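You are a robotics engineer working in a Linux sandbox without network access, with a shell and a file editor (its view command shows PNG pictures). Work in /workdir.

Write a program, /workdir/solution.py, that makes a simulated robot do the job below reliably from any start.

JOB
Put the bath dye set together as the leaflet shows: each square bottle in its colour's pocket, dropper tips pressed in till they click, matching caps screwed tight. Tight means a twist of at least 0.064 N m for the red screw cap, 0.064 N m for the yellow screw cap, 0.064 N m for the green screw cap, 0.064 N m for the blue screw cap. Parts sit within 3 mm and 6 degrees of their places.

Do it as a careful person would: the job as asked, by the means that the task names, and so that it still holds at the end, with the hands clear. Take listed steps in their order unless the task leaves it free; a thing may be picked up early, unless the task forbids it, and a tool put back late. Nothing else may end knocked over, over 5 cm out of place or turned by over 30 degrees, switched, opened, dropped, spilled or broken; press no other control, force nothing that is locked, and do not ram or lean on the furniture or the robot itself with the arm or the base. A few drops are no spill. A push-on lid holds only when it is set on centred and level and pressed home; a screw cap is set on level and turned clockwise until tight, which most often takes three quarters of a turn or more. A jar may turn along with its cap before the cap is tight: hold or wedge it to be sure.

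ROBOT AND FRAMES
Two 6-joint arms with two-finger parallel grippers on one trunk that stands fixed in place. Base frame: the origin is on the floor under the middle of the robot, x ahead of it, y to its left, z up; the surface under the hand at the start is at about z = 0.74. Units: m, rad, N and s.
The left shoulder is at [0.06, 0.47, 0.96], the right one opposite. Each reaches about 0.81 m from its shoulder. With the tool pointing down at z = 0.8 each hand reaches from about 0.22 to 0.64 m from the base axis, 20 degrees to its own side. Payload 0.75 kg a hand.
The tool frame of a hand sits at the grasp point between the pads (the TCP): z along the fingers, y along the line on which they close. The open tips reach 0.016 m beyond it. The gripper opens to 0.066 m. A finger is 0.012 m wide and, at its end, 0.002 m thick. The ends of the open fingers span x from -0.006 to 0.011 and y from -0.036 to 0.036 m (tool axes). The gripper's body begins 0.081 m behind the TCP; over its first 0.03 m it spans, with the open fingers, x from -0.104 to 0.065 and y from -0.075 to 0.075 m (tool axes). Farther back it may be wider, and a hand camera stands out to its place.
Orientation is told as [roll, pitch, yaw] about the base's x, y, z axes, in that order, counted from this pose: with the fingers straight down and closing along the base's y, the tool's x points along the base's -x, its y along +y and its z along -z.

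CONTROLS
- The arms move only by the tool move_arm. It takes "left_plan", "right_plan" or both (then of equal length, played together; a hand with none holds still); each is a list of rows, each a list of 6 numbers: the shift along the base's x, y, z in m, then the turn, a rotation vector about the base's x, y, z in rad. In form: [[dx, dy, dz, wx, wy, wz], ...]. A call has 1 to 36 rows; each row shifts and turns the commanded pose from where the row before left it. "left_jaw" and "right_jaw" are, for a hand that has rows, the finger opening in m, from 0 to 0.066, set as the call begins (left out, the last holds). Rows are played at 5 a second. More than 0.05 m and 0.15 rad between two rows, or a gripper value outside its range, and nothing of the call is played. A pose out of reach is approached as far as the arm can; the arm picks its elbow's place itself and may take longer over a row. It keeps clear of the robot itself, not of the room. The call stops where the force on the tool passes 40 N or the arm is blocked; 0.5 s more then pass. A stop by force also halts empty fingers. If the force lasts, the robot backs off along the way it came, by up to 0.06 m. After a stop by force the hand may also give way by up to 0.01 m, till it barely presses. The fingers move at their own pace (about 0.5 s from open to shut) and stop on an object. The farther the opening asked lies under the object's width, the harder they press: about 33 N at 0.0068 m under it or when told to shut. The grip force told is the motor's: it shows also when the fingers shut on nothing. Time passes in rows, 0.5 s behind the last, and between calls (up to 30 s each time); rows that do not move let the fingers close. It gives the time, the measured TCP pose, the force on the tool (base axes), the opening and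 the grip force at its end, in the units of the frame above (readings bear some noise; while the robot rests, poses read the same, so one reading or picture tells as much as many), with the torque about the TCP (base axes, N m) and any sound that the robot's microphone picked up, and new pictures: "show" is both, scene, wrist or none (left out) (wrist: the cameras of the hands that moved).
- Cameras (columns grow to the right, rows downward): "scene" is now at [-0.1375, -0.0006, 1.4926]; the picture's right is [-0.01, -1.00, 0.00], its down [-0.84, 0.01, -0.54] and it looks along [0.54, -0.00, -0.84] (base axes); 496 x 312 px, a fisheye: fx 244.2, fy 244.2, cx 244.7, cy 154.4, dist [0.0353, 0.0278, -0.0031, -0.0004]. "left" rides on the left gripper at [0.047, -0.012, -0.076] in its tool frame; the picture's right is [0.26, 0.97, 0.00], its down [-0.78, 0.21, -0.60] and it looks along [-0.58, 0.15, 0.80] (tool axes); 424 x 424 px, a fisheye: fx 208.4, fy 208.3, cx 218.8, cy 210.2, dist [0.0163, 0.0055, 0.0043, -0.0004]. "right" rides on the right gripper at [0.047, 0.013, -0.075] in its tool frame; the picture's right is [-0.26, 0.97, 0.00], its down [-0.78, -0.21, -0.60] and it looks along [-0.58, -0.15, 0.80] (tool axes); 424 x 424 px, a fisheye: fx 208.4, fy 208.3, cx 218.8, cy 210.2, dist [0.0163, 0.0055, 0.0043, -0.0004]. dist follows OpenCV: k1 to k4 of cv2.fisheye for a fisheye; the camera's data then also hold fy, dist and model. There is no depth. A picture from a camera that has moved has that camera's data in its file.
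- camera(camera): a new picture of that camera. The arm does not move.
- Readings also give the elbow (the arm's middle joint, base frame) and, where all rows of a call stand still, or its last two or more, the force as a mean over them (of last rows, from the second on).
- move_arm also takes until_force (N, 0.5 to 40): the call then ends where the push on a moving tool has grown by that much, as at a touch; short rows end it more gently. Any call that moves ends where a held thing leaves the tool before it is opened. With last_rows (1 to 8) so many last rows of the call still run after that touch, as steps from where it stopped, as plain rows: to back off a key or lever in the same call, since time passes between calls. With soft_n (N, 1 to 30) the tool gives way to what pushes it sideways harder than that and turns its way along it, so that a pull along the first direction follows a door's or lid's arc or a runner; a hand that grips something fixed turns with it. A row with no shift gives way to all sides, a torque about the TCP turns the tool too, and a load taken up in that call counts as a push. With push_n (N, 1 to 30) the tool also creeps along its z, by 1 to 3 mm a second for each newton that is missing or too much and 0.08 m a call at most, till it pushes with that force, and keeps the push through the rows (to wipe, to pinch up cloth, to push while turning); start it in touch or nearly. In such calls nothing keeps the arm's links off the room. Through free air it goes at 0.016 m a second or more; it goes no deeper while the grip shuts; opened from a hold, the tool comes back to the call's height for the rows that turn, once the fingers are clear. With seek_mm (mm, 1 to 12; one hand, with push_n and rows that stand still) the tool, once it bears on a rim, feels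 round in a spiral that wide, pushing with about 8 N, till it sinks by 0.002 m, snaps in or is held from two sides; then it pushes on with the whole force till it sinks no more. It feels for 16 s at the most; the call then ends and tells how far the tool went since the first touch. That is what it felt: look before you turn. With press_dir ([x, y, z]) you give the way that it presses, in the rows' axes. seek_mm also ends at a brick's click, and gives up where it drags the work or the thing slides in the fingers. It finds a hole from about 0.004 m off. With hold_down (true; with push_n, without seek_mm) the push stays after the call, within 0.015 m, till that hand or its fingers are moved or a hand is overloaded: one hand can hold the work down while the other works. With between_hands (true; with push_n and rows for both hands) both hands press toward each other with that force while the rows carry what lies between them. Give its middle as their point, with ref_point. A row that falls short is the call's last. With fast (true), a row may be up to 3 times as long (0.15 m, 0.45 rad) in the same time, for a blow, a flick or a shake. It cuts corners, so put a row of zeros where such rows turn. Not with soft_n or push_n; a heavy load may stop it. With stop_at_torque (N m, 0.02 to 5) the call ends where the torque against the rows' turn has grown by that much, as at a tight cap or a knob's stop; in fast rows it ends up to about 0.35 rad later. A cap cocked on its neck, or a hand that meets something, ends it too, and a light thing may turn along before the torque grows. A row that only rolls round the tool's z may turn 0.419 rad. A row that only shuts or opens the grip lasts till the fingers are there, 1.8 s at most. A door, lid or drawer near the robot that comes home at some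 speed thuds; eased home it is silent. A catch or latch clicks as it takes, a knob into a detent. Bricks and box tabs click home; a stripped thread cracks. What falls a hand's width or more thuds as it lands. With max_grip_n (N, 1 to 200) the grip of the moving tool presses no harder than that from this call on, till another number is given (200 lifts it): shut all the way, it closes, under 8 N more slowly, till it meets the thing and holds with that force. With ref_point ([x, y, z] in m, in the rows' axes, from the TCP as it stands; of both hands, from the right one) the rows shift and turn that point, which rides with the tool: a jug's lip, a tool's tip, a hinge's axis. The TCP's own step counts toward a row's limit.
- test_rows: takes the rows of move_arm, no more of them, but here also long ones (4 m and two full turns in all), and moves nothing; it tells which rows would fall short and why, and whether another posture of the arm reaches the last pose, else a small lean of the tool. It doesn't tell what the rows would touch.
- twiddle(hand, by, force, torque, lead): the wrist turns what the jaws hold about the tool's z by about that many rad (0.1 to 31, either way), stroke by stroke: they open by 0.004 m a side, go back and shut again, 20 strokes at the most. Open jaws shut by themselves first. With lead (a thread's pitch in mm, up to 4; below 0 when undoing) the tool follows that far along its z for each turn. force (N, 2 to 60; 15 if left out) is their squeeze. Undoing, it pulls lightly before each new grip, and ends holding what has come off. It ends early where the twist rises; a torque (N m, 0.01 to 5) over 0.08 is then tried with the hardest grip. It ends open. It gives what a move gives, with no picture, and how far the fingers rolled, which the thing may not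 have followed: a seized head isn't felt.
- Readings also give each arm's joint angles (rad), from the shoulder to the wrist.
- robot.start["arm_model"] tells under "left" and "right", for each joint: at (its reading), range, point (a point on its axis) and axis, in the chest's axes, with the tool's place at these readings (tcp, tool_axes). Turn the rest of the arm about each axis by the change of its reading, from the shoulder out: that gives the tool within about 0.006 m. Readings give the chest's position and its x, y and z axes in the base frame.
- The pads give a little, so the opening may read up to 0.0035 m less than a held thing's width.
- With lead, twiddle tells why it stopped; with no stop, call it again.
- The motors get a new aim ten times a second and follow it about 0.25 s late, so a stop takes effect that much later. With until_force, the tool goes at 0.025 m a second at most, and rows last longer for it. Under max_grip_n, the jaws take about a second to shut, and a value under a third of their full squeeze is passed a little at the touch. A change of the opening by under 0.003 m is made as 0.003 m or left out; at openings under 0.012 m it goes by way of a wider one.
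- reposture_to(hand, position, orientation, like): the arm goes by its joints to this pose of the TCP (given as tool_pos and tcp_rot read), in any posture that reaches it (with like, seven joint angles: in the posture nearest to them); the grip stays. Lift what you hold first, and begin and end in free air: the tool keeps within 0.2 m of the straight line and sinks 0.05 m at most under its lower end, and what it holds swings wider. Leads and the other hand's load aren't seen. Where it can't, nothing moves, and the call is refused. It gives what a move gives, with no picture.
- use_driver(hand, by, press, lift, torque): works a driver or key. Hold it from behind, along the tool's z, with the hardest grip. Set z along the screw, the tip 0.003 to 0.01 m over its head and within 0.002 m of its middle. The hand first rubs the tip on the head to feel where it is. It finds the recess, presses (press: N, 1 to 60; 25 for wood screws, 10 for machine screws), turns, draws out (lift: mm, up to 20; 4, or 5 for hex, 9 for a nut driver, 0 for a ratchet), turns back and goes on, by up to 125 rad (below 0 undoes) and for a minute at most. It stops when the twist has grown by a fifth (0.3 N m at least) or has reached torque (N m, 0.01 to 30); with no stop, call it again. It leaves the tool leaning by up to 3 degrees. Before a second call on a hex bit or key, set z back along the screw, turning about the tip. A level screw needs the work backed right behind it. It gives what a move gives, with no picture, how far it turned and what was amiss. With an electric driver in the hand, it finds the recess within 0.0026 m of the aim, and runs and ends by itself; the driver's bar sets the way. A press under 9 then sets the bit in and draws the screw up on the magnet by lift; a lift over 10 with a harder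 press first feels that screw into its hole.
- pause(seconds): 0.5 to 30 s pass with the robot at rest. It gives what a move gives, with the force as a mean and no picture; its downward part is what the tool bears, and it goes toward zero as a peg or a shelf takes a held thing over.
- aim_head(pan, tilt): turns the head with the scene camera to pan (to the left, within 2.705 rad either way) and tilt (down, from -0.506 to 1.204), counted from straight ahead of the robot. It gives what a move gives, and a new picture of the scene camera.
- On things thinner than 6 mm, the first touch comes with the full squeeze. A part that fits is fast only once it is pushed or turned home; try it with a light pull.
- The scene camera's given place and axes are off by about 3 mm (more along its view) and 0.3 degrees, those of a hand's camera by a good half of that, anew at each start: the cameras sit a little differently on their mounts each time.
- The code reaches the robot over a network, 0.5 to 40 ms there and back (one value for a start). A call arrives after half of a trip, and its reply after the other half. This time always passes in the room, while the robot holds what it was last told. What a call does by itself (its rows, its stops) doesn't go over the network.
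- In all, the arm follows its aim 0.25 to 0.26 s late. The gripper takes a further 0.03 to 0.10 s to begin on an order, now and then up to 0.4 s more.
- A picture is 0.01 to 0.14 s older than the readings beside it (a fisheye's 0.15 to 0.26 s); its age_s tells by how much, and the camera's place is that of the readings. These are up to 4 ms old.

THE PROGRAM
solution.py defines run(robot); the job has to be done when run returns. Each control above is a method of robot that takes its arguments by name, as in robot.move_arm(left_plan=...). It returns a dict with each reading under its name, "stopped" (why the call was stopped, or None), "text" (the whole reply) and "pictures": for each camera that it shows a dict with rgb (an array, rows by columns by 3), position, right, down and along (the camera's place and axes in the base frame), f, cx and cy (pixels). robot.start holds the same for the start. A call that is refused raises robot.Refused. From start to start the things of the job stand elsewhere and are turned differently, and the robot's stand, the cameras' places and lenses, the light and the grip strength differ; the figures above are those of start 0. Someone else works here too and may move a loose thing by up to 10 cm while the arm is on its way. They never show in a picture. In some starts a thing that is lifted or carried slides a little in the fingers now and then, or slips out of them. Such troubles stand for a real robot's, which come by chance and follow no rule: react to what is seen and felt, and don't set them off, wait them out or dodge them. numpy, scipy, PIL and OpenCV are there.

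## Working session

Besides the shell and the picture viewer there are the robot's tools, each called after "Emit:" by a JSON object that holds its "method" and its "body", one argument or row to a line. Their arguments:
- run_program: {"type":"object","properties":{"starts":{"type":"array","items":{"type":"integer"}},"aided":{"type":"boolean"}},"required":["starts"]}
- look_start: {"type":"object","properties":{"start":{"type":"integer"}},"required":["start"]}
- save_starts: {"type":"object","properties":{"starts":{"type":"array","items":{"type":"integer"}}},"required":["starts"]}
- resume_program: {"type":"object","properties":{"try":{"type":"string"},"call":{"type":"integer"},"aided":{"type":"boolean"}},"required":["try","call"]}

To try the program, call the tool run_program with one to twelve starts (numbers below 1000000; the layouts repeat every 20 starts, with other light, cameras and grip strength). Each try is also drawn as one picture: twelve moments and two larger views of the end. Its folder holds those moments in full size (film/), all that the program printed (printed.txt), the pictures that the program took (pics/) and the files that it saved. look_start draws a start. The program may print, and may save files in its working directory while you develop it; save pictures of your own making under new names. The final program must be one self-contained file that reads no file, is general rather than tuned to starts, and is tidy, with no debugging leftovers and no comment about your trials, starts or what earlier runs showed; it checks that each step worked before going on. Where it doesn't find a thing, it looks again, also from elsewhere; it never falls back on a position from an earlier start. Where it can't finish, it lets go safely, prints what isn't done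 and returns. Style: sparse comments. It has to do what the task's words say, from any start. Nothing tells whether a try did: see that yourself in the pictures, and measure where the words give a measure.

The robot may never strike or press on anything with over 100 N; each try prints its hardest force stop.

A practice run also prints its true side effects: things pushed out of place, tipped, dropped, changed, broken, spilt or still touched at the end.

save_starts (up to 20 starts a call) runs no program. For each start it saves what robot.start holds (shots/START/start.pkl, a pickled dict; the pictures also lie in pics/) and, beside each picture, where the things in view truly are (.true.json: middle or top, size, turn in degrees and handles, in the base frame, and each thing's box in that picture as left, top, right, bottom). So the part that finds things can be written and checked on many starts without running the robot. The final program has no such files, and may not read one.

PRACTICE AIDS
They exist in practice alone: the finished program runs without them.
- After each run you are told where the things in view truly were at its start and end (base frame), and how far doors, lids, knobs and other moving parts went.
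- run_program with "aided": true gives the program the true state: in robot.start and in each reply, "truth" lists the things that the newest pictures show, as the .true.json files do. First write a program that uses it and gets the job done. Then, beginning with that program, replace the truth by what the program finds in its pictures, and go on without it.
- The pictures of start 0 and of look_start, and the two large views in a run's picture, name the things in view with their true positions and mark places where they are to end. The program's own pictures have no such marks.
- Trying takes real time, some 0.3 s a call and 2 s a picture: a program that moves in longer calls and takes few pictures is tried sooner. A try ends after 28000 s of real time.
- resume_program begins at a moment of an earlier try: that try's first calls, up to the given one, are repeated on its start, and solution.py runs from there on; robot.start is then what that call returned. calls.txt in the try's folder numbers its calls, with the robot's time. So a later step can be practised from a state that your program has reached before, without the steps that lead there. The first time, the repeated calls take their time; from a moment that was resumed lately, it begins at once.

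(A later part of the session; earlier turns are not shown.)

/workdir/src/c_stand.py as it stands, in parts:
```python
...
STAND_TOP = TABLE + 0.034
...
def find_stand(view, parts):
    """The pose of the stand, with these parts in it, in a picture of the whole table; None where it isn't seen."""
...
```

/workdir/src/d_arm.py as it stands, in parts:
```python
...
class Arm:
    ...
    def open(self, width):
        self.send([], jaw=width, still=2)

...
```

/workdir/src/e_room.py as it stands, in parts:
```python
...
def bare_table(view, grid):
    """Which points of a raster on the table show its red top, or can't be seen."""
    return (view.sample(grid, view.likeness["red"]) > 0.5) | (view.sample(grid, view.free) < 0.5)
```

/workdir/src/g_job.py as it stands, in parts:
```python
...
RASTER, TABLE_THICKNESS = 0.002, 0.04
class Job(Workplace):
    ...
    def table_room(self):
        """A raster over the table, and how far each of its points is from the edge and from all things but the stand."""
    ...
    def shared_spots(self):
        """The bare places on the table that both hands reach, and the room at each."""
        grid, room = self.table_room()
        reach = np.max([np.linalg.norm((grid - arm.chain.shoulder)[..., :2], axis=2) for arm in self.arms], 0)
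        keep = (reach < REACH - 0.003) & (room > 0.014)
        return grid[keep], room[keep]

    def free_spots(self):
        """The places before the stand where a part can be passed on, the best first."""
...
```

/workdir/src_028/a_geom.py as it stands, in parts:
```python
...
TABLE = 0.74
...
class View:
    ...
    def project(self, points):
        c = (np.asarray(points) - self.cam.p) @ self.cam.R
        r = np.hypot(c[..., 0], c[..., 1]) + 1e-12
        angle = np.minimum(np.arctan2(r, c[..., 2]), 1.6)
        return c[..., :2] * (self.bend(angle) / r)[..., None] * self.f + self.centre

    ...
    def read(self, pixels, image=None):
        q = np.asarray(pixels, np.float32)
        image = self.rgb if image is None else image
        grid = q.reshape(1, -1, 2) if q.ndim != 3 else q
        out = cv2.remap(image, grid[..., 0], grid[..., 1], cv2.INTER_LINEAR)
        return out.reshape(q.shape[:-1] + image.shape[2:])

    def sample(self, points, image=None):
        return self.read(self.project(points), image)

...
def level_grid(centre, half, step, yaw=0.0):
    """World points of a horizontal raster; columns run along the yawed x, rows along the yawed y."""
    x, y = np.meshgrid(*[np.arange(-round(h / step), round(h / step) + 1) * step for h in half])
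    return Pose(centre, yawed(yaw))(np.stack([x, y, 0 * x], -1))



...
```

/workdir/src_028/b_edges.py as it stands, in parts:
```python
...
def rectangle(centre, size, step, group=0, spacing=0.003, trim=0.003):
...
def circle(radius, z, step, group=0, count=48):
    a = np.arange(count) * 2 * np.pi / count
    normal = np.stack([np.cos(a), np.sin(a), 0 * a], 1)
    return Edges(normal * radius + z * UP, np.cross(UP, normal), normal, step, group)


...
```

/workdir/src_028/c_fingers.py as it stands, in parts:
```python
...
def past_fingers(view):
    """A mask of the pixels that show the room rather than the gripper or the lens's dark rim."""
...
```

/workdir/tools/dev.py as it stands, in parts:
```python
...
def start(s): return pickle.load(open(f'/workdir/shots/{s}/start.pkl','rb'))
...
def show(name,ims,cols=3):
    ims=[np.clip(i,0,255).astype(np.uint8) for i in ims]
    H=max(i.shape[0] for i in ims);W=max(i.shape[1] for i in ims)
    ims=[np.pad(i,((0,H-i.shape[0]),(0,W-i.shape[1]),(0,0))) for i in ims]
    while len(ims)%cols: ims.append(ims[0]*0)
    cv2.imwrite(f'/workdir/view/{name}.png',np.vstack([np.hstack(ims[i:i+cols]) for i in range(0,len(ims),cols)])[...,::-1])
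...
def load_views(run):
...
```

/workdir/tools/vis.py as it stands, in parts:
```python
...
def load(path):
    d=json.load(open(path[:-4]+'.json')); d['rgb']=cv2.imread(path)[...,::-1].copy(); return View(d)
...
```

```bash
cd /workdir && awk '/^\[8[0-9][0-9] |^\[7[89][0-9] |^\[9[0-9][0-9] /' runs/029_start10/printed.txt | grep -E "bear|screw|shut|open" | cut -c1-200 | head -120; cat tools/dev.py
```

```text
[790 901.5] == screw
[791 903.5]    shut right p [331.15  39.45 846.23] F [1.4, 4.5, 7.8] Mz 0.0 gap 27.0 g 14.7
[792 905.2]       bear 1.0 right p [330.42  38.51 840.7 ] err [-0.53  0.01 -3.72] [-0.33  0.03  0.51] F [-2.3, -2.2, 2.2] Mz 0.01 gap 26.6 g 13.2 q5 -1.27 lag -0.4 strain 0.003
[793 907.1]       bear 1.0 right p [330.82  39.01 840.5 ] err [-0.95  0.27 -3.56] [-0.31  0.03  0.46] F [-4.6, -8.5, 1.6] Mz 0.01 gap 26.6 g 13.2 q5 -0.52 lag -2.1 strain -0.008
[794 908.8]       bear 0.0 right p [331.41  38.71 840.  ] err [-1.12  0.35 -3.7 ] [-0.3  -0.11  0.34] F [5.4, 10.4, 2.5] Mz 0.03 gap 26.6 g 12.6 q5 0.23 lag -5.5 strain -0.018
[795 910.6]       bear 0.0 right p [331.51  38.2  839.59] err [-1.33  0.64 -3.75] [-0.14 -0.12  0.62] F [4.2, 9.0, 1.6] Mz 0.02 gap 26.6 g 12.8 q5 0.97 lag -0.5 strain 0.007
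[796 912.3]       bear 0.0 right p [332.21  38.2  841.89] err [-0.3   1.44 -1.09] [-0.25 -0.04  0.4 ] F [-1.7, -0.5, -2.4] Mz 0.01 gap 26.6 g 12.6 q5 1.73 lag -3.5 strain -0.016
[797 914.0]       bear 0.0 right p [332.11  37.9  842.59] err [ 0.38  1.49 -0.03] [-0.31  0.11  0.57] F [-3.2, -4.3, -1.9] Mz 0.04 gap 26.6 g 13.5 q5 2.47 lag 1.5 strain 0.029
[798 915.2]       bear 0.0 right p [331.61  37.4  838.79] err [ 0.31  0.93 -3.66] [-0.24  0.07  0.51] F [0.7, 4.0, -2.2] Mz 0.03 gap 26.6 g 12.7 q5 2.85 lag 0.8 strain 0.020
[800 917.0]    open right p [332.51  37.6  841.99] F [-1.7, -3.4, 0.8] Mz -0.02 gap 40.3 g 0.0
[802 927.6]       bear 0 right p [331.91  37.6  840.89] err [ 0.87  0.8  -1.28] [-0.1   0.   -0.56] F [-3.1, -4.9, -2.0] Mz -0.04 gap 40.3 g 0.0 q5 -2.89 lag -16.9 strain -0.122
[806 932.9]    shut right p [332.51  38.39 844.48] F [0.4, 1.6, 0.8] Mz -0.02 gap 26.6 g 11.7
[807 934.7]       bear 0.0 right p [331.7   37.88 845.08] err [1.03 0.46 3.27] [ 0.2  -0.17  0.57] F [-1.6, -3.1, -0.9] Mz -0.02 gap 26.6 g 12.5 q5 -2.16 lag 0.5 strain -0.007
[808 936.4]       bear 0.0 right p [331.8   37.68 845.28] err [ 0.96 -0.46  3.83] [ 0.17 -0.33  0.62] F [-1.6, -3.6, 0.7] Mz 0.0 gap 26.6 g 12.2 q5 -1.41 lag 0.6 strain 0.004
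[809 938.1]       bear 0.0 right p [332.    39.18 847.58] err [0.56 0.63 6.48] [ 0.45 -0.4   0.73] F [-0.2, -0.4, 2.5] Mz 0.02 gap 26.6 g 12.5 q5 -0.66 lag 1.7 strain 0.020
[810 939.9]       bear 0.0 right p [332.9   39.38 846.57] err [0.73 0.94 5.84] [ 0.55 -0.53  0.9 ] F [0.6, 2.0, 0.3] Mz 0.02 gap 26.6 g 12.2 q5 0.09 lag 4.1 strain 0.035
[811 941.6]       bear 0.0 right p [332.9   37.98 843.37] err [0.27 0.12 3.  ] [ 0.3  -0.53  0.73] F [-1.5, -3.0, -0.8] Mz 0.03 gap 26.6 g 12.7 q5 0.84 lag 0.0 strain 0.015
[812 943.4]       bear 0.0 right p [333.1   37.68 845.08] err [0.54 0.55 5.06] [ 0.14 -0.5   0.51] F [0.4, 0.7, 2.5] Mz 0.05 gap 26.6 g 11.9 q5 1.59 lag -4.2 strain -0.000
[813 945.1]       bear 0.0 right p [332.4   37.68 844.28] err [0.38 1.04 4.62] [ 0.11 -0.34  0.5 ] F [1.8, 2.8, 0.9] Mz 0.02 gap 26.6 g 12.3 q5 2.34 lag -3.9 strain -0.013
[814 946.4]       bear 0.0 right p [331.6   37.18 841.48] err [0.07 0.6  2.06] [ 0.14 -0.24  0.5 ] F [2.3, 5.5, 2.4] Mz 0.03 gap 26.6 g 12.3 q5 2.84 lag -3.2 strain -0.004
[816 948.3]    open right p [332.6   37.58 842.58] F [-0.9, -2.0, -0.5] Mz 0.0 gap 39.6 g 0.0
[817 954.5]       bear 0 right p [333.11  39.87 845.97] err [1.54 1.3  6.55] [ 0.77 -0.56 -0.52] F [-4.6, -8.2, -1.3] Mz -0.03 gap 39.6 g 0.1 q5 -0.52 lag -19.2 strain -0.130
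[820 958.8]    shut right p [332.21  38.2  835.89] F [2.2, 5.6, 1.1] Mz 0.02 gap 27.4 g 10.5
[821 960.5]       bear 0.0 right p [331.71  37.9  835.69] err [-0.5  -0.51 -3.37] [-0.13 -0.09  0.97] F [4.1, 7.3, 1.1] Mz 0.01 gap 27.4 g 11.1 q5 0.13 lag 3.6 strain 0.026
[822 961.5]       bear 0.0 right p [331.51  38.   835.29] err [-0.89 -0.25 -3.65] [-0.08 -0.03  0.97] F [0.5, 0.6, -2.8] Mz 0.04 gap 27.4 g 10.9 q5 0.38 lag 3.4 strain 0.041
[823 962.5]       bear 0.0 right p [331.51  37.8  836.29] err [-1.04 -0.25 -2.53] [-0.14 -0.02  0.63] F [-2.8, -4.7, -3.2] Mz -0.01 gap 27.4 g 10.6 q5 0.64 lag -2.9 strain -0.023
[824 963.4]       bear 0.0 right p [331.31  37.9  836.19] err [-1.33  0.09 -2.52] [-0.16 -0.16  0.63] F [2.6, 4.8, -0.8] Mz 0.05 gap 27.4 g 10.7 q5 0.89 lag -4.9 strain -0.004
[825 964.4]       bear 0.0 right p [331.21  38.   836.29] err [-1.46  0.44 -2.29] [-0.19 -0.13  0.74] F [0.9, 1.4, -0.5] Mz 0.04 gap 27.4 g 10.8 q5 1.14 lag -3.2 strain 0.001
[826 965.3]       bear 0.0 right p [331.21  37.7  835.49] err [-1.43  0.38 -3.  ] [-0.14 -0.07  1.2 ] F [1.2, 2.1, -0.5] Mz 0.1 gap 27.4 g 10.9 q5 1.38 lag 5.6 strain 0.083
[827 966.8]       bear 0.0 right p [330.91  38.   838.39] err [-1.63  0.91 -0.1 ] [-0.18  0.01  0.8 ] F [3.4, 6.8, 0.6] Mz 0.1 gap 26.6 g 11.8 q5 1.63 lag -1.7 strain 0.040
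[828 967.8]       bear 0.0 right p [331.11  37.91 837.39] err [-1.28  1.02 -1.1 ] [-0.22  0.05  1.43] F [0.4, 2.5, -0.4] Mz 0.28 gap 26.6 g 11.5 q5 1.87 lag 9.8 strain 0.199
[830 969.6]    open right p [331.01  37.71 837.59] F [-2.1, -1.9, -0.4] Mz -0.02 gap 39.6 g 0.1
[831 971.8]       bear 0 right p [332.01  37.9  836.69] err [-0.65  0.18 -1.81] [-0.08 -0.2  -0.06] F [-0.2, -1.6, -2.1] Mz 0.01 gap 39.6 g 0.0 q5 1.00 lag -15.8 strain -0.090
[834 975.9]    shut right p [331.7   37.1  835.59] F [1.6, 3.7, 0.2] Mz -0.03 gap 27.4 g 10.7
[835 976.9]       bear 0.0 right p [330.61  37.81 835.79] err [-2.06  0.27 -2.7 ] [-0.18  0.1   1.38] F [2.0, 4.0, -0.6] Mz 0.12 gap 27.4 g 11.1 q5 1.16 lag 6.1 strain 0.097
[836 978.3]       bear 0.0 right p [328.71  37.91 836.09] err [-3.92  0.62 -2.4 ] [-0.07  0.33  1.38] F [-3.4, -4.8, -3.8] Mz 0.15 gap 26.6 g 12.2 q5 1.41 lag 5.2 strain 0.106
[837 979.8]       bear 0.0 right p [328.32  39.71 836.39] err [-4.21  2.65 -2.1 ] [0.21 0.3  1.38] F [0.3, 6.2, -0.3] Mz 0.14 gap 25.5 g 12.7 q5 1.66 lag 4.1 strain 0.095
[839 981.6]    open right p [328.21  39.61 836.69] F [-0.2, -3.2, -0.8] Mz -0.01 gap 39.6 g 0.0
[840 983.6]       bear 0 right p [332.    37.9  839.09] err [-0.63  0.09  0.59] [ 0.09  0.   -0.29] F [-2.3, -5.0, -0.7] Mz -0.06 gap 39.6 g 0.1 q5 0.91 lag -20.2 strain -0.151
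[842 987.0]    shut right p [332.31  38.4  841.09] F [1.9, 4.8, 1.7] Mz 0.0 gap 27.4 g 11.0
[843 988.0]       bear 0.0 right p [333.1   38.   840.99] err [0.44 0.43 2.49] [ 0.03 -0.2   0.92] F [0.6, -1.7, 0.3] Mz 0.1 gap 27.4 g 11.3 q5 1.14 lag 0.4 strain 0.052
[844 988.9]       bear 0.0 right p [333.3   37.5  839.29] err [0.67 0.18 0.79] [-0.07 -0.21  1.26] F [5.2, 7.9, 2.0] Mz 0.16 gap 27.0 g 10.5 q5 1.38 lag 6.4 strain 0.118
[846 991.2]    open right p [333.2   37.29 839.09] F [2.6, 6.4, 0.2] Mz 0.0 gap 39.6 g 0.1
[846 991.2]    screwed 14.375
[849 994.0]    tightened green screw cap [0.331, 0.038, 0.833] y-85 t0
[854 1002.4]       in tool [42.47  3.78 94.43] blue screw cap [0.24, -0.25, 0.764] y-83 t0
[864 1012.5]    shut right p [ 238.82 -250.69  772.23] F [-1.5, -2.2, 4.3] Mz 0.05 gap 26.6 g 32.6
[868 1018.5]       held [ 0.54  0.12 26.7 ] [ 0.04 -0.11  0.  ] | blue screw cap [0.331, -0.03, 0.879] y-81 t1
[872 1022.3]       held [ 0.51  0.13 26.74] [ 0.06 -0.19  0.  ] | blue screw cap [0.33, -0.025, 0.86] y-81 t0
[878 1026.8] == screw
[879 1028.7]    shut right p [332.29 -24.26 846.96] F [-1.7, -4.0, 9.0] Mz 0.04 gap 27.0 g 14.3
[880 1030.5]       bear 1.0 right p [332.08 -24.76 846.57] err [ 0.2  -0.22  1.04] [ 0.4  -0.39  0.57] F [-3.1, -3.7, 2.8] Mz 0.01 gap 27.0 g 14.2 q5 -1.33 lag 1.6 strain 0.015
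[881 1032.3]       bear 1.0 right p [331.78 -24.56 845.97] err [-0.55 -0.11  0.8 ] [ 0.39 -0.52  0.57] F [-2.8, -4.4, 4.4] Mz 0.03 gap 27.0 g 13.8 q5 -0.58 lag -1.3 strain 0.007
[882 1034.0]       bear 0.0 right p [331.88 -24.65 845.97] err [-0.84  0.02  1.16] [ 0.34 -0.59  0.34] F [-2.4, -4.0, -1.1] Mz 0.04 gap 27.0 g 14.2 q5 0.17 lag -7.0 strain -0.022
[883 1035.7]       bear 0.0 right p [332.58 -24.25 845.77] err [-0.27  0.86  1.32] [ 0.27 -0.64  0.52] F [1.3, 2.7, 0.0] Mz 0.01 gap 26.6 g 14.4 q5 0.92 lag -4.9 strain -0.024
[884 1037.5]       bear 0.0 right p [332.28 -24.45 844.77] err [-0.36  1.07  0.68] [ 0.24 -0.47  0.46] F [1.1, 2.1, 3.2] Mz 0.03 gap 26.6 g 13.0 q5 1.67 lag -4.6 strain -0.013
[885 1039.2]       bear 0.0 right p [332.08 -24.55 844.47] err [-0.13  1.13  0.73] [ 0.11 -0.53  0.45] F [0.0, -0.2, -0.3] Mz 0.03 gap 26.6 g 13.1 q5 2.42 lag -5.9 strain -0.020
[886 1040.5]       bear 0.0 right p [331.89 -24.45 844.17] err [-0.03  1.14  0.67] [ 0.27 -0.4   0.51] F [1.0, 2.7, 4.1] Mz -0.01 gap 26.6 g 13.5 q5 2.92 lag -2.2 strain -0.018
[888 1042.4]    open right p [331.49 -24.25 844.07] F [0.0, 0.6, -0.8] Mz -0.02 gap 39.6 g 0.0
[890 1053.0]       bear 0 right p [331.19 -24.45 844.27] err [-0.32  1.3   2.51] [ 0.34 -0.52 -0.27] F [2.1, 3.3, 0.0] Mz -0.03 gap 39.6 g 0.1 q5 -2.82 lag -17.5 strain -0.120
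[894 1057.9]    shut right p [331.58 -26.74 839.09] F [2.4, 4.3, 0.4] Mz 0.02 gap 26.6 g 12.6
[895 1059.7]       bear 0.0 right p [330.99 -25.14 838.69] err [-0.24 -0.05 -2.72] [ 0.11 -0.03  0.45] F [1.6, 3.4, 0.7] Mz 0.04 gap 26.6 g 12.7 q5 -2.10 lag 1.3 strain 0.028
[896 1061.5]       bear 0.0 right p [329.49 -25.14 838.79] err [-1.98 -0.74 -2.26] [0.11 0.04 0.56] F [0.6, -0.3, 0.0] Mz 0.04 gap 26.6 g 12.3 q5 -1.35 lag 2.0 strain 0.032
[897 1063.3]       bear 0.0 right p [330.39 -24.14 840.09] err [-1.73 -0.08 -0.6 ] [ 0.36 -0.    0.51] F [-1.5, -0.7, 0.1] Mz 0.03 gap 26.6 g 12.8 q5 -0.60 lag 1.9 strain 0.026
[898 1065.0]       bear 0.0 right p [331.19 -23.74 840.28] err [-1.64  0.52 -0.04] [ 0.43 -0.2   0.56] F [-0.6, -1.2, -0.1] Mz -0.02 gap 26.6 g 12.4 q5 0.15 lag 0.7 strain -0.006
[899 1066.8]       bear 0.0 right p [332.09 -24.34 839.88] err [-1.12  0.54 -0.09] [ 0.31 -0.45  0.62] F [3.0, 5.0, -0.7] Mz 0.03 gap 26.6 g 12.6 q5 0.90 lag -1.0 strain 0.009
[900 1068.6]       bear 0.0 right p [332.58 -25.04 838.98] err [-0.48  0.56 -0.63] [ 0.33 -0.44  0.39] F [1.9, 3.9, -0.3] Mz 0.0 gap 26.6 g 12.0 q5 1.65 lag -3.8 strain -0.023
[901 1070.3]       bear 0.0 right p [332.48 -26.14 838.48] err [ 0.01 -0.11 -0.77] [ 0.16 -0.34  0.27] F [2.5, 3.0, -0.7] Mz -0.01 gap 26.6 g 12.6 q5 2.41 lag -4.5 strain -0.032
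[902 1071.7]       bear 0.0 right p [331.98 -26.44 838.08] err [ 0.01 -0.42 -0.93] [ 0.07 -0.32  0.22] F [3.0, 4.5, -0.5] Mz -0.02 gap 26.6 g 12.4 q5 2.91 lag -5.6 strain -0.044
[904 1073.5]    open right p [331.78 -27.04 835.68] F [2.7, 4.7, -0.2] Mz 0.01 gap 39.6 g 0.1
[905 1079.6]       bear 0 right p [332.09 -24.95 838.78] err [-0.28 -0.88 -0.24] [ 0.4  -0.42 -0.69] F [-1.0, -1.7, -1.2] Mz -0.03 gap 39.6 g 0.0 q5 -0.33 lag -20.3 strain -0.137
[910 1085.5]    shut right p [331.59 -23.64 838.69] F [2.7, 3.5, 1.0] Mz -0.01 gap 27.4 g 10.9
[911 1087.3]       bear 0.0 right p [332.39 -24.13 839.19] err [-0.58  0.25  0.54] [ 0.04 -0.09  0.34] F [-1.8, -3.5, -0.4] Mz 0.05 gap 27.4 g 11.1 q5 0.34 lag -2.6 strain 0.009
[912 1088.2]       bear 0.0 right p [331.99 -23.93 839.49] err [-1.12  0.65  0.96] [ 0.07 -0.05  0.46] F [-1.0, -2.3, -0.1] Mz 0.04 gap 27.4 g 11.2 q5 0.59 lag -1.3 strain 0.012
[913 1089.1]       bear 0.0 right p [332.09 -23.83 839.59] err [-1.11  0.99  1.18] [ 0.   -0.08  0.63] F [-1.1, -2.2, -0.7] Mz 0.01 gap 27.4 g 10.6 q5 0.83 lag 0.7 strain 0.009
[914 1090.0]       bear 0.0 right p [332.29 -24.03 839.59] err [-0.94  1.03  1.29] [ 0.04 -0.09  0.46] F [0.6, 1.1, 0.7] Mz 0.03 gap 27.4 g 11.3 q5 1.09 lag -1.9 strain 0.003
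[915 1091.0]       bear 0.0 right p [332.19 -24.13 839.39] err [-1.    1.18  1.21] [-0.03 -0.1   0.63] F [2.8, 3.8, 0.2] Mz 0.06 gap 27.4 g 11.0 q5 1.33 lag 0.1 strain 0.031
[916 1092.4]       bear 0.0 right p [332.19 -24.43 839.29] err [-0.91  1.11  1.14] [ 0.   -0.03  0.57] F [3.2, 4.5, 0.3] Mz 0.14 gap 26.6 g 12.6 q5 1.58 lag 0.3 strain 0.072
[917 1093.3]       bear 0.0 right p [331.99 -24.43 839.19] err [-0.96  1.31  1.04] [-0.06 -0.04  1.49] F [-0.3, 2.0, -0.1] Mz 0.26 gap 26.6 g 12.1 q5 1.82 lag 15.6 strain 0.224
[919 1095.1]    open right p [332.39 -24.33 839.09] F [2.1, 3.2, 0.0] Mz -0.02 gap 39.6 g 0.0
[920 1097.5]       bear 0 right p [331.99 -24.94 836.99] err [-1.2  -0.14 -1.16] [ 0.16 -0.28 -0.46] F [1.9, 1.6, -1.6] Mz 0.02 gap 39.6 g 0.1 q5 0.83 lag -18.6 strain -0.102
[924 1102.4]    shut right p [333.09 -24.53 838.19] F [-2.1, -1.5, -0.3] Mz 0.0 gap 26.6 g 12.8
[925 1103.8]       bear 0.0 right p [332.98 -24.53 838.39] err [-0.24  0.44  0.24] [ 0.24 -0.07  0.92] F [-1.6, -2.2, -2.0] Mz 0.15 gap 27.4 g 11.9 q5 0.98 lag 4.5 strain 0.102
[926 1104.8]       bear 0.0 right p [332.88 -24.73 838.59] err [-0.33  0.49  0.45] [ 0.08 -0.    0.75] F [-2.8, -3.1, -0.3] Mz 0.13 gap 26.6 g 10.0 q5 1.24 lag 1.0 strain 0.071
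[927 1105.7]       bear 0.0 right p [332.58 -25.03 838.89] err [-0.56  0.43  0.74] [ 0.   -0.08  1.26] F [-1.2, -1.5, -1.1] Mz 0.17 gap 27.4 g 12.9 q5 1.48 lag 8.2 strain 0.134
[929 1107.5]    open right p [332.98 -25.03 838.99] F [-0.5, -0.1, -1.6] Mz -0.01 gap 40.3 g 0.0
[930 1109.5]       bear 0 right p [332.88 -25.23 839.29] err [-0.28 -0.53  1.14] [-0.08 -0.1  -0.46] F [-0.1, 0.6, 0.0] Mz -0.04 gap 40.3 g 0.1 q5 0.74 lag -21.2 strain -0.147
[932 1112.9]    shut right p [332.98 -25.14 839.69] F [-0.8, -0.1, 0.2] Mz 0.03 gap 26.6 g 12.8
[933 1113.9]       bear 0.0 right p [332.58 -24.64 839.89] err [-0.64  0.32  1.74] [-0.03 -0.2   1.38] F [-3.1, -3.0, 0.3] Mz 0.19 gap 27.4 g 14.7 q5 0.96 lag 8.7 strain 0.147
[935 1115.7]    open right p [333.09 -24.64 839.59] F [1.5, 3.3, 0.4] Mz -0.02 gap 40.3 g 0.0
[935 1115.7]    screwed 14.0
[938 1118.5]    tightened blue screw cap [0.331, -0.024, 0.833] y-85 t0
import sys,glob,json,pickle,time,os
exec(''.join(open(f).read() for f in sorted(glob.glob('/workdir/src/[a-y]_*.py'))))
np.set_printoptions(suppress=True,linewidth=220,precision=2)
def start(s): return pickle.load(open(f'/workdir/shots/{s}/start.pkl','rb'))
def things(s):
    T={}
    for c in ['scene','left','right']:
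        for t in json.load(open(f'/workdir/shots/{s}/pics/000_{c}.true.json'))['things']: T[(t['name'],tuple(t['centre']))]=t
    return list(T.values())
def named(T,n): return [t for t in T if t['name']==n]
def show(name,ims,cols=3):
    ims=[np.clip(i,0,255).astype(np.uint8) for i in ims]
    H=max(i.shape[0] for i in ims);W=max(i.shape[1] for i in ims)
    ims=[np.pad(i,((0,H-i.shape[0]),(0,W-i.shape[1]),(0,0))) for i in ims]
    while len(ims)%cols: ims.append(ims[0]*0)
    cv2.imwrite(f'/workdir/view/{name}.png',np.vstack([np.hstack(ims[i:i+cols]) for i in range(0,len(ims),cols)])[...,::-1])
def crop(view,P,half=60,sc=4,marks=(),text=''):
    c=np.round(view.project(P)).astype(int) if len(P)==3 else np.array(P)
    M=np.array([[-sc,0,(half+c[0])*sc],[0,-sc,(half+c[1])*sc]],float)
    im=np.clip(cv2.warpAffine(view.rgb,M,(2*half*sc,2*half*sc),flags=cv2.INTER_CUBIC),0,255).astype(np.uint8)
    for pts,col in marks:
        for q in (pts if pts.shape[1]==2 else view.project(pts))@M[:,:2].T+M[:,2]: cv2.circle(im,(int(round(q[0]*8)),int(round(q[1]*8))),8,col,-1,cv2.LINE_AA,3)
    cv2.putText(im,text,(4,14),0,0.45,(255,255,0),1)
    return im
def load_views(run):
    V=[]; out=[]; extra=None; g=glob.glob(f'/workdir/runs/{run}/views.seq') or glob.glob(f'/workdir/runs/{run}*/views.seq')
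    if g:
        with open(g[0],'rb') as f:
            while f.peek(1): out.append(pickle.load(f))
    else: out,extra=pickle.load(open(glob.glob(f'/workdir/runs/{run}*/views.pkl')[0],'rb'))
    for tag,d in out:
        v=View.__new__(View); v.__dict__.update({k:(Pose(x[1],x[2]) if isinstance(x,tuple) and len(x)==3 and x[0]=='pose' else x) for k,x in d.items()})
        v.rgb=v.rgb.astype(np.float32); v.free=np.ones(v.rgb.shape[:2],np.float32); v.tag=tag; V.append(v)
    return V,extra
def side(view,xy,z0,z1,half=0.022,px=0.00008,text=''):
    d=unit(np.r_[xy-view.cam.p[:2],0]); r=np.cross(d,UP)
    u,z=np.meshgrid(np.arange(-half,half,px),np.arange(z1,z0,-px))
    P=np.r_[xy,0]+u[...,None]*r+z[...,None]*UP
    q=view.project(P).astype(np.float32); im=np.clip(cv2.remap(view.rgb,q[...,0],q[...,1],cv2.INTER_CUBIC),0,255).astype(np.uint8)
    for k in range(int(np.ceil(z0*200)),int(z1*200)+1):
        y=int(round((z1-k/200)/px)); cv2.putText(im,str(k*5),(2,y+4),0,0.4,(0,255,0),1)
        for j in range(-int(half*200),int(half*200)+1): cv2.circle(im,(int(round((j/200+half)/px)),y),1 if j else 2,(0,255,0),-1)
    cv2.putText(im,text,(60,14),0,0.5,(255,255,0),1)
    return im
```

```bash
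cd /workdir && cat tools/k25.py; ls runs/029_start5 runs/029_start13 | head -60
```

```text
exec(open('/workdir/tools/dev.py').read())
ims=[]
for s in map(int,sys.argv[1:]):
    class R: start=start(s)
    j=Job(R); run=glob.glob(f'runs/02[58]_start{s}')
    v=load_views(os.path.basename(run[-1]))[0][0] if run else View(R.start['pictures']['scene'])
    t=named(things(s),'dye stand')[0]
    st=find_stand(v,[])
    d=(np.array(t['centre'])-st.p)*[1,1,0]; v.cam=v.cam.moved(d); st=st.moved(d)
    j.scene=v; v.stand=j.stand=st; j.leaflet=Leaflet(v,st)
    if j.stand_excess()<=-0.005: continue
    t0=time.time(); W=[]; j.slide_stand=W.extend
    try: j.fetch_stand()
    except Unfinished as e: print(s,e); continue
    print(s,st.p[:2]*1e3,'way',*[(w-st.p)[:2]*1e3 for w in W],'%.1fs'%(time.time()-t0),end=' ')
    a,h,r=j.stand_hold(W); print(a.side,h[0]*1e3,h[1:],round(r,3),end=' ')
    j.stand=Pose(W[-1],st.R); print('excess %.1f'%(1e3*j.stand_excess()),end=' ')
    j.fitted=list(j.parts)
    try: a,h,r=j.stand_hold([W[0],st.p]); print('back',a.side,h[0]*1e3,np.round(h[1:],2),round(r,3))
    except Unfinished as e: print(e)
runs/029_start13:
calls.txt
film
film.png
pics
printed.txt
snap_36.pkl
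solution.py
views.seq

runs/029_start5:
calls.txt
film
film.png
pics
printed.txt
snap_104.pkl
snap_145.pkl
snap_169.pkl
snap_210.pkl
snap_235.pkl
snap_270.pkl
snap_300.pkl
snap_33.pkl
snap_335.pkl
snap_362.pkl
snap_397.pkl
snap_435.pkl
snap_465.pkl
snap_489.pkl
snap_58.pkl
snap_582.pkl
snap_608.pkl
snap_68.pkl
snap_704.pkl
snap_786.pkl
solution.py
views.seq
```

```bash
cd /workdir && cat > tools/k30.py <<'E'
exec(open('/workdir/tools/dev.py').read())
import io
def snap(run,call):
    memo={}
    def re(o):
        if id(o) in memo: return memo[id(o)]
        if isinstance(o,dict) and '__cls' in o:
            c=globals()[o['__cls']]; x=c.__new__(c); memo[id(o)]=x; x.__dict__.update({k:re(v) for k,v in o.items() if k!='__cls'}); return x
        if isinstance(o,dict): return {k:re(v) for k,v in o.items()}
        if isinstance(o,list): return [re(v) for v in o]
        return o
    S=pickle.load(open(f'/workdir/runs/{run}/snap_{call}.pkl','rb'))
    class R: start={**start(int(run.split('start')[1])%20),**S['start']}
    S=re(S); j=Job(R); j.__dict__.update(S['job'])
    for a,d,l in zip(j.arms,S['arms'],S['loads']):
        a.__dict__.update(d); a.load=None if l is None else j.parts[l]
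    return j
def roomimg(j,marks=(),sc=3):
    grid,room=j.table_room()
    rgb=j.scene.sample(grid); free=j.scene.sample(grid,j.scene.free)
    a=rgb*(0.5+0.5*free[...,None]); b=a.copy(); b[room<0.006]=b[room<0.006]*0.4+np.array([0,90,120]); 
    out=[]
    for im in (a,b):
        im=cv2.resize(np.clip(im,0,255).astype(np.uint8),None,fx=sc,fy=sc,interpolation=cv2.INTER_NEAREST)
        for pts,col in marks:
            for q in ((pts-grid[0,0])[:,:2]/RASTER+0.5)*sc: cv2.circle(im,(int(q[0]),int(q[1])),1,col,-1)
        out.append(np.ascontiguousarray(im.transpose(1,0,2)[::-1,::-1]))
    return out
def outl(st): return st(rectangle((0,0,TABLE-STAND_TOP),(0.26,0.084),0,trim=0).point)
E
cat > tools/k31.py <<'E'
exec(open('/workdir/tools/k30.py').read())
ims=[]
for run,call in (('029_start5',786),('029_start12',774)):
    j=snap(run,call); V,_=load_views(run); v=V[-1]; j.fitted=list(j.parts)
    st=find_stand(v,j.fitted); j.scene=v; j.stand=v.stand=st
    ims+=roomimg(j,[(outl(st),(0,255,0)),(outl(j.stand_home),(255,255,0))],2)
show('f',ims,2)
E
python3 tools/k31.py
```

```text
(no output)
```

View /workdir/view/f.png

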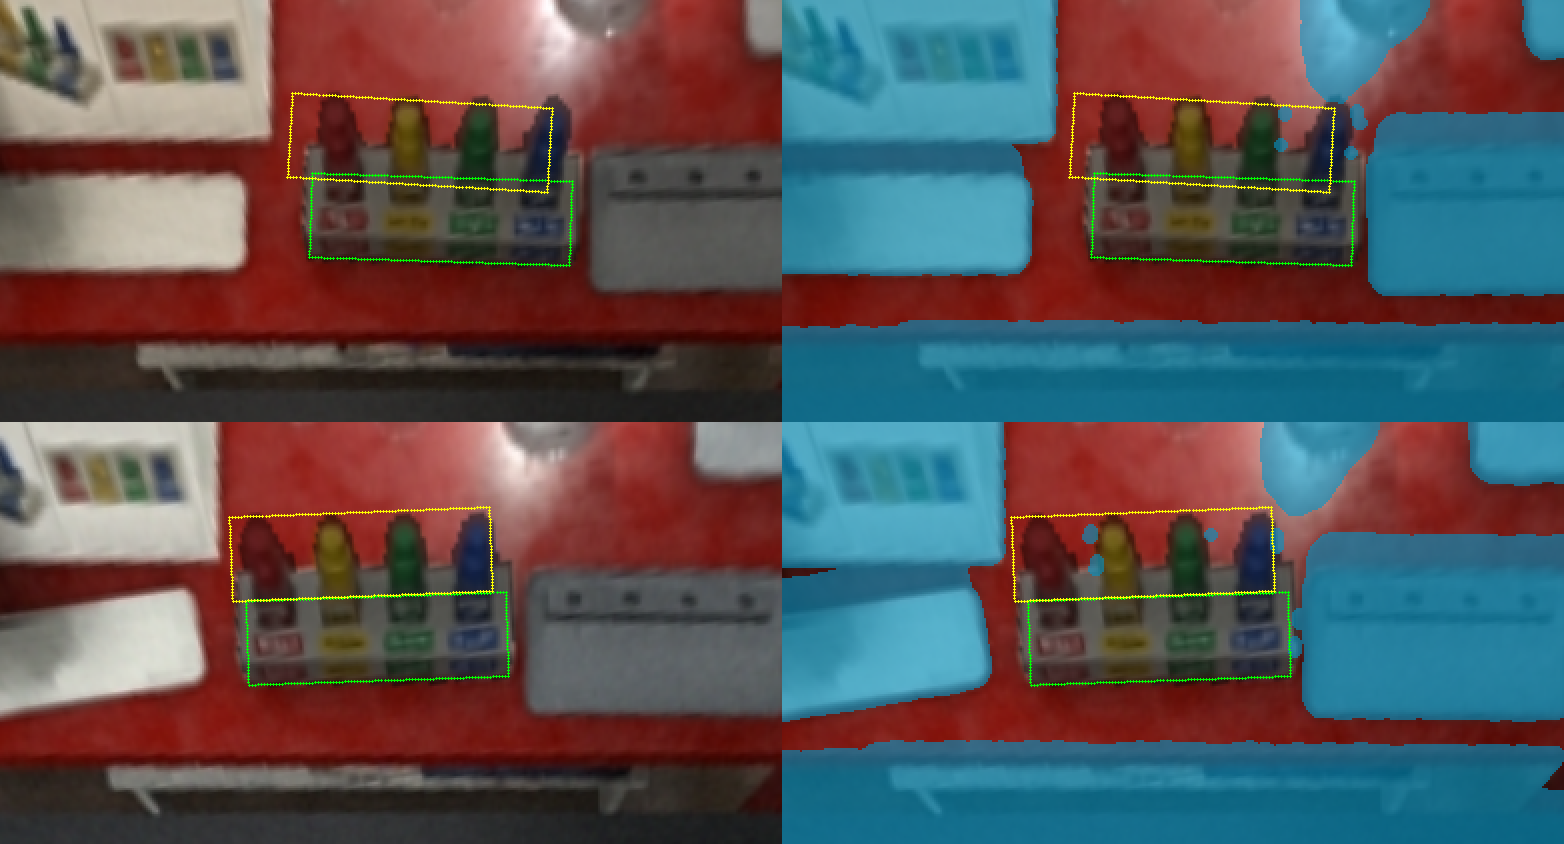

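```bash
cd /workdir && cat > tools/k32.py <<'E'
exec(open('/workdir/tools/k30.py').read())
j=snap('029_start13',36); ims=roomimg(j,[(outl(j.stand),(0,255,0)),(j.shared_spots()[0][::7],(255,255,0))],2)
print(j.stand.p,j.head_shift)
sp,room=j.shared_spots(); print(sp[room>0.018].min(0))
j=snap('029_start8',134); ims+=roomimg(j,[(outl(j.stand),(0,255,0)),(np.array(j.free_spots()),(255,255,0))],2)
print(j.free_spots())
V,_=load_views('029_start8')
for i in (28,32):
    v=V[i]; v.free=past_fingers(v); sp=j.free_spots()[0]
    g=level_grid((*sp[:2],TABLE),(0.016,0.016),0.002)
    im=cv2.resize(np.clip(v.rgb,0,255).astype(np.uint8),None,fx=1.8,fy=1.8)
    for q,b in zip(v.project(g).reshape(-1,2)*1.8,bare_table(v,g).ravel()): cv2.circle(im,(int(q[0]),int(q[1])),1,(0,255,0) if b else (0,200,255),-1)
    ims.append(im)
show('f',ims,2)
E
python3 tools/k32.py
```

```text
[0.52 0.03 0.77] [0. 0. 0.]
[ 0.36 -0.02  0.74]
[array([ 0.26, -0.  ,  0.74]), array([ 0.26, -0.03,  0.74]), array([0.26, 0.02, 0.74]), array([0.26, 0.04, 0.74]), array([0.26, 0.06, 0.74]), array([ 0.33, -0.03,  0.74]), array([ 0.29, -0.03,  0.74])]
```

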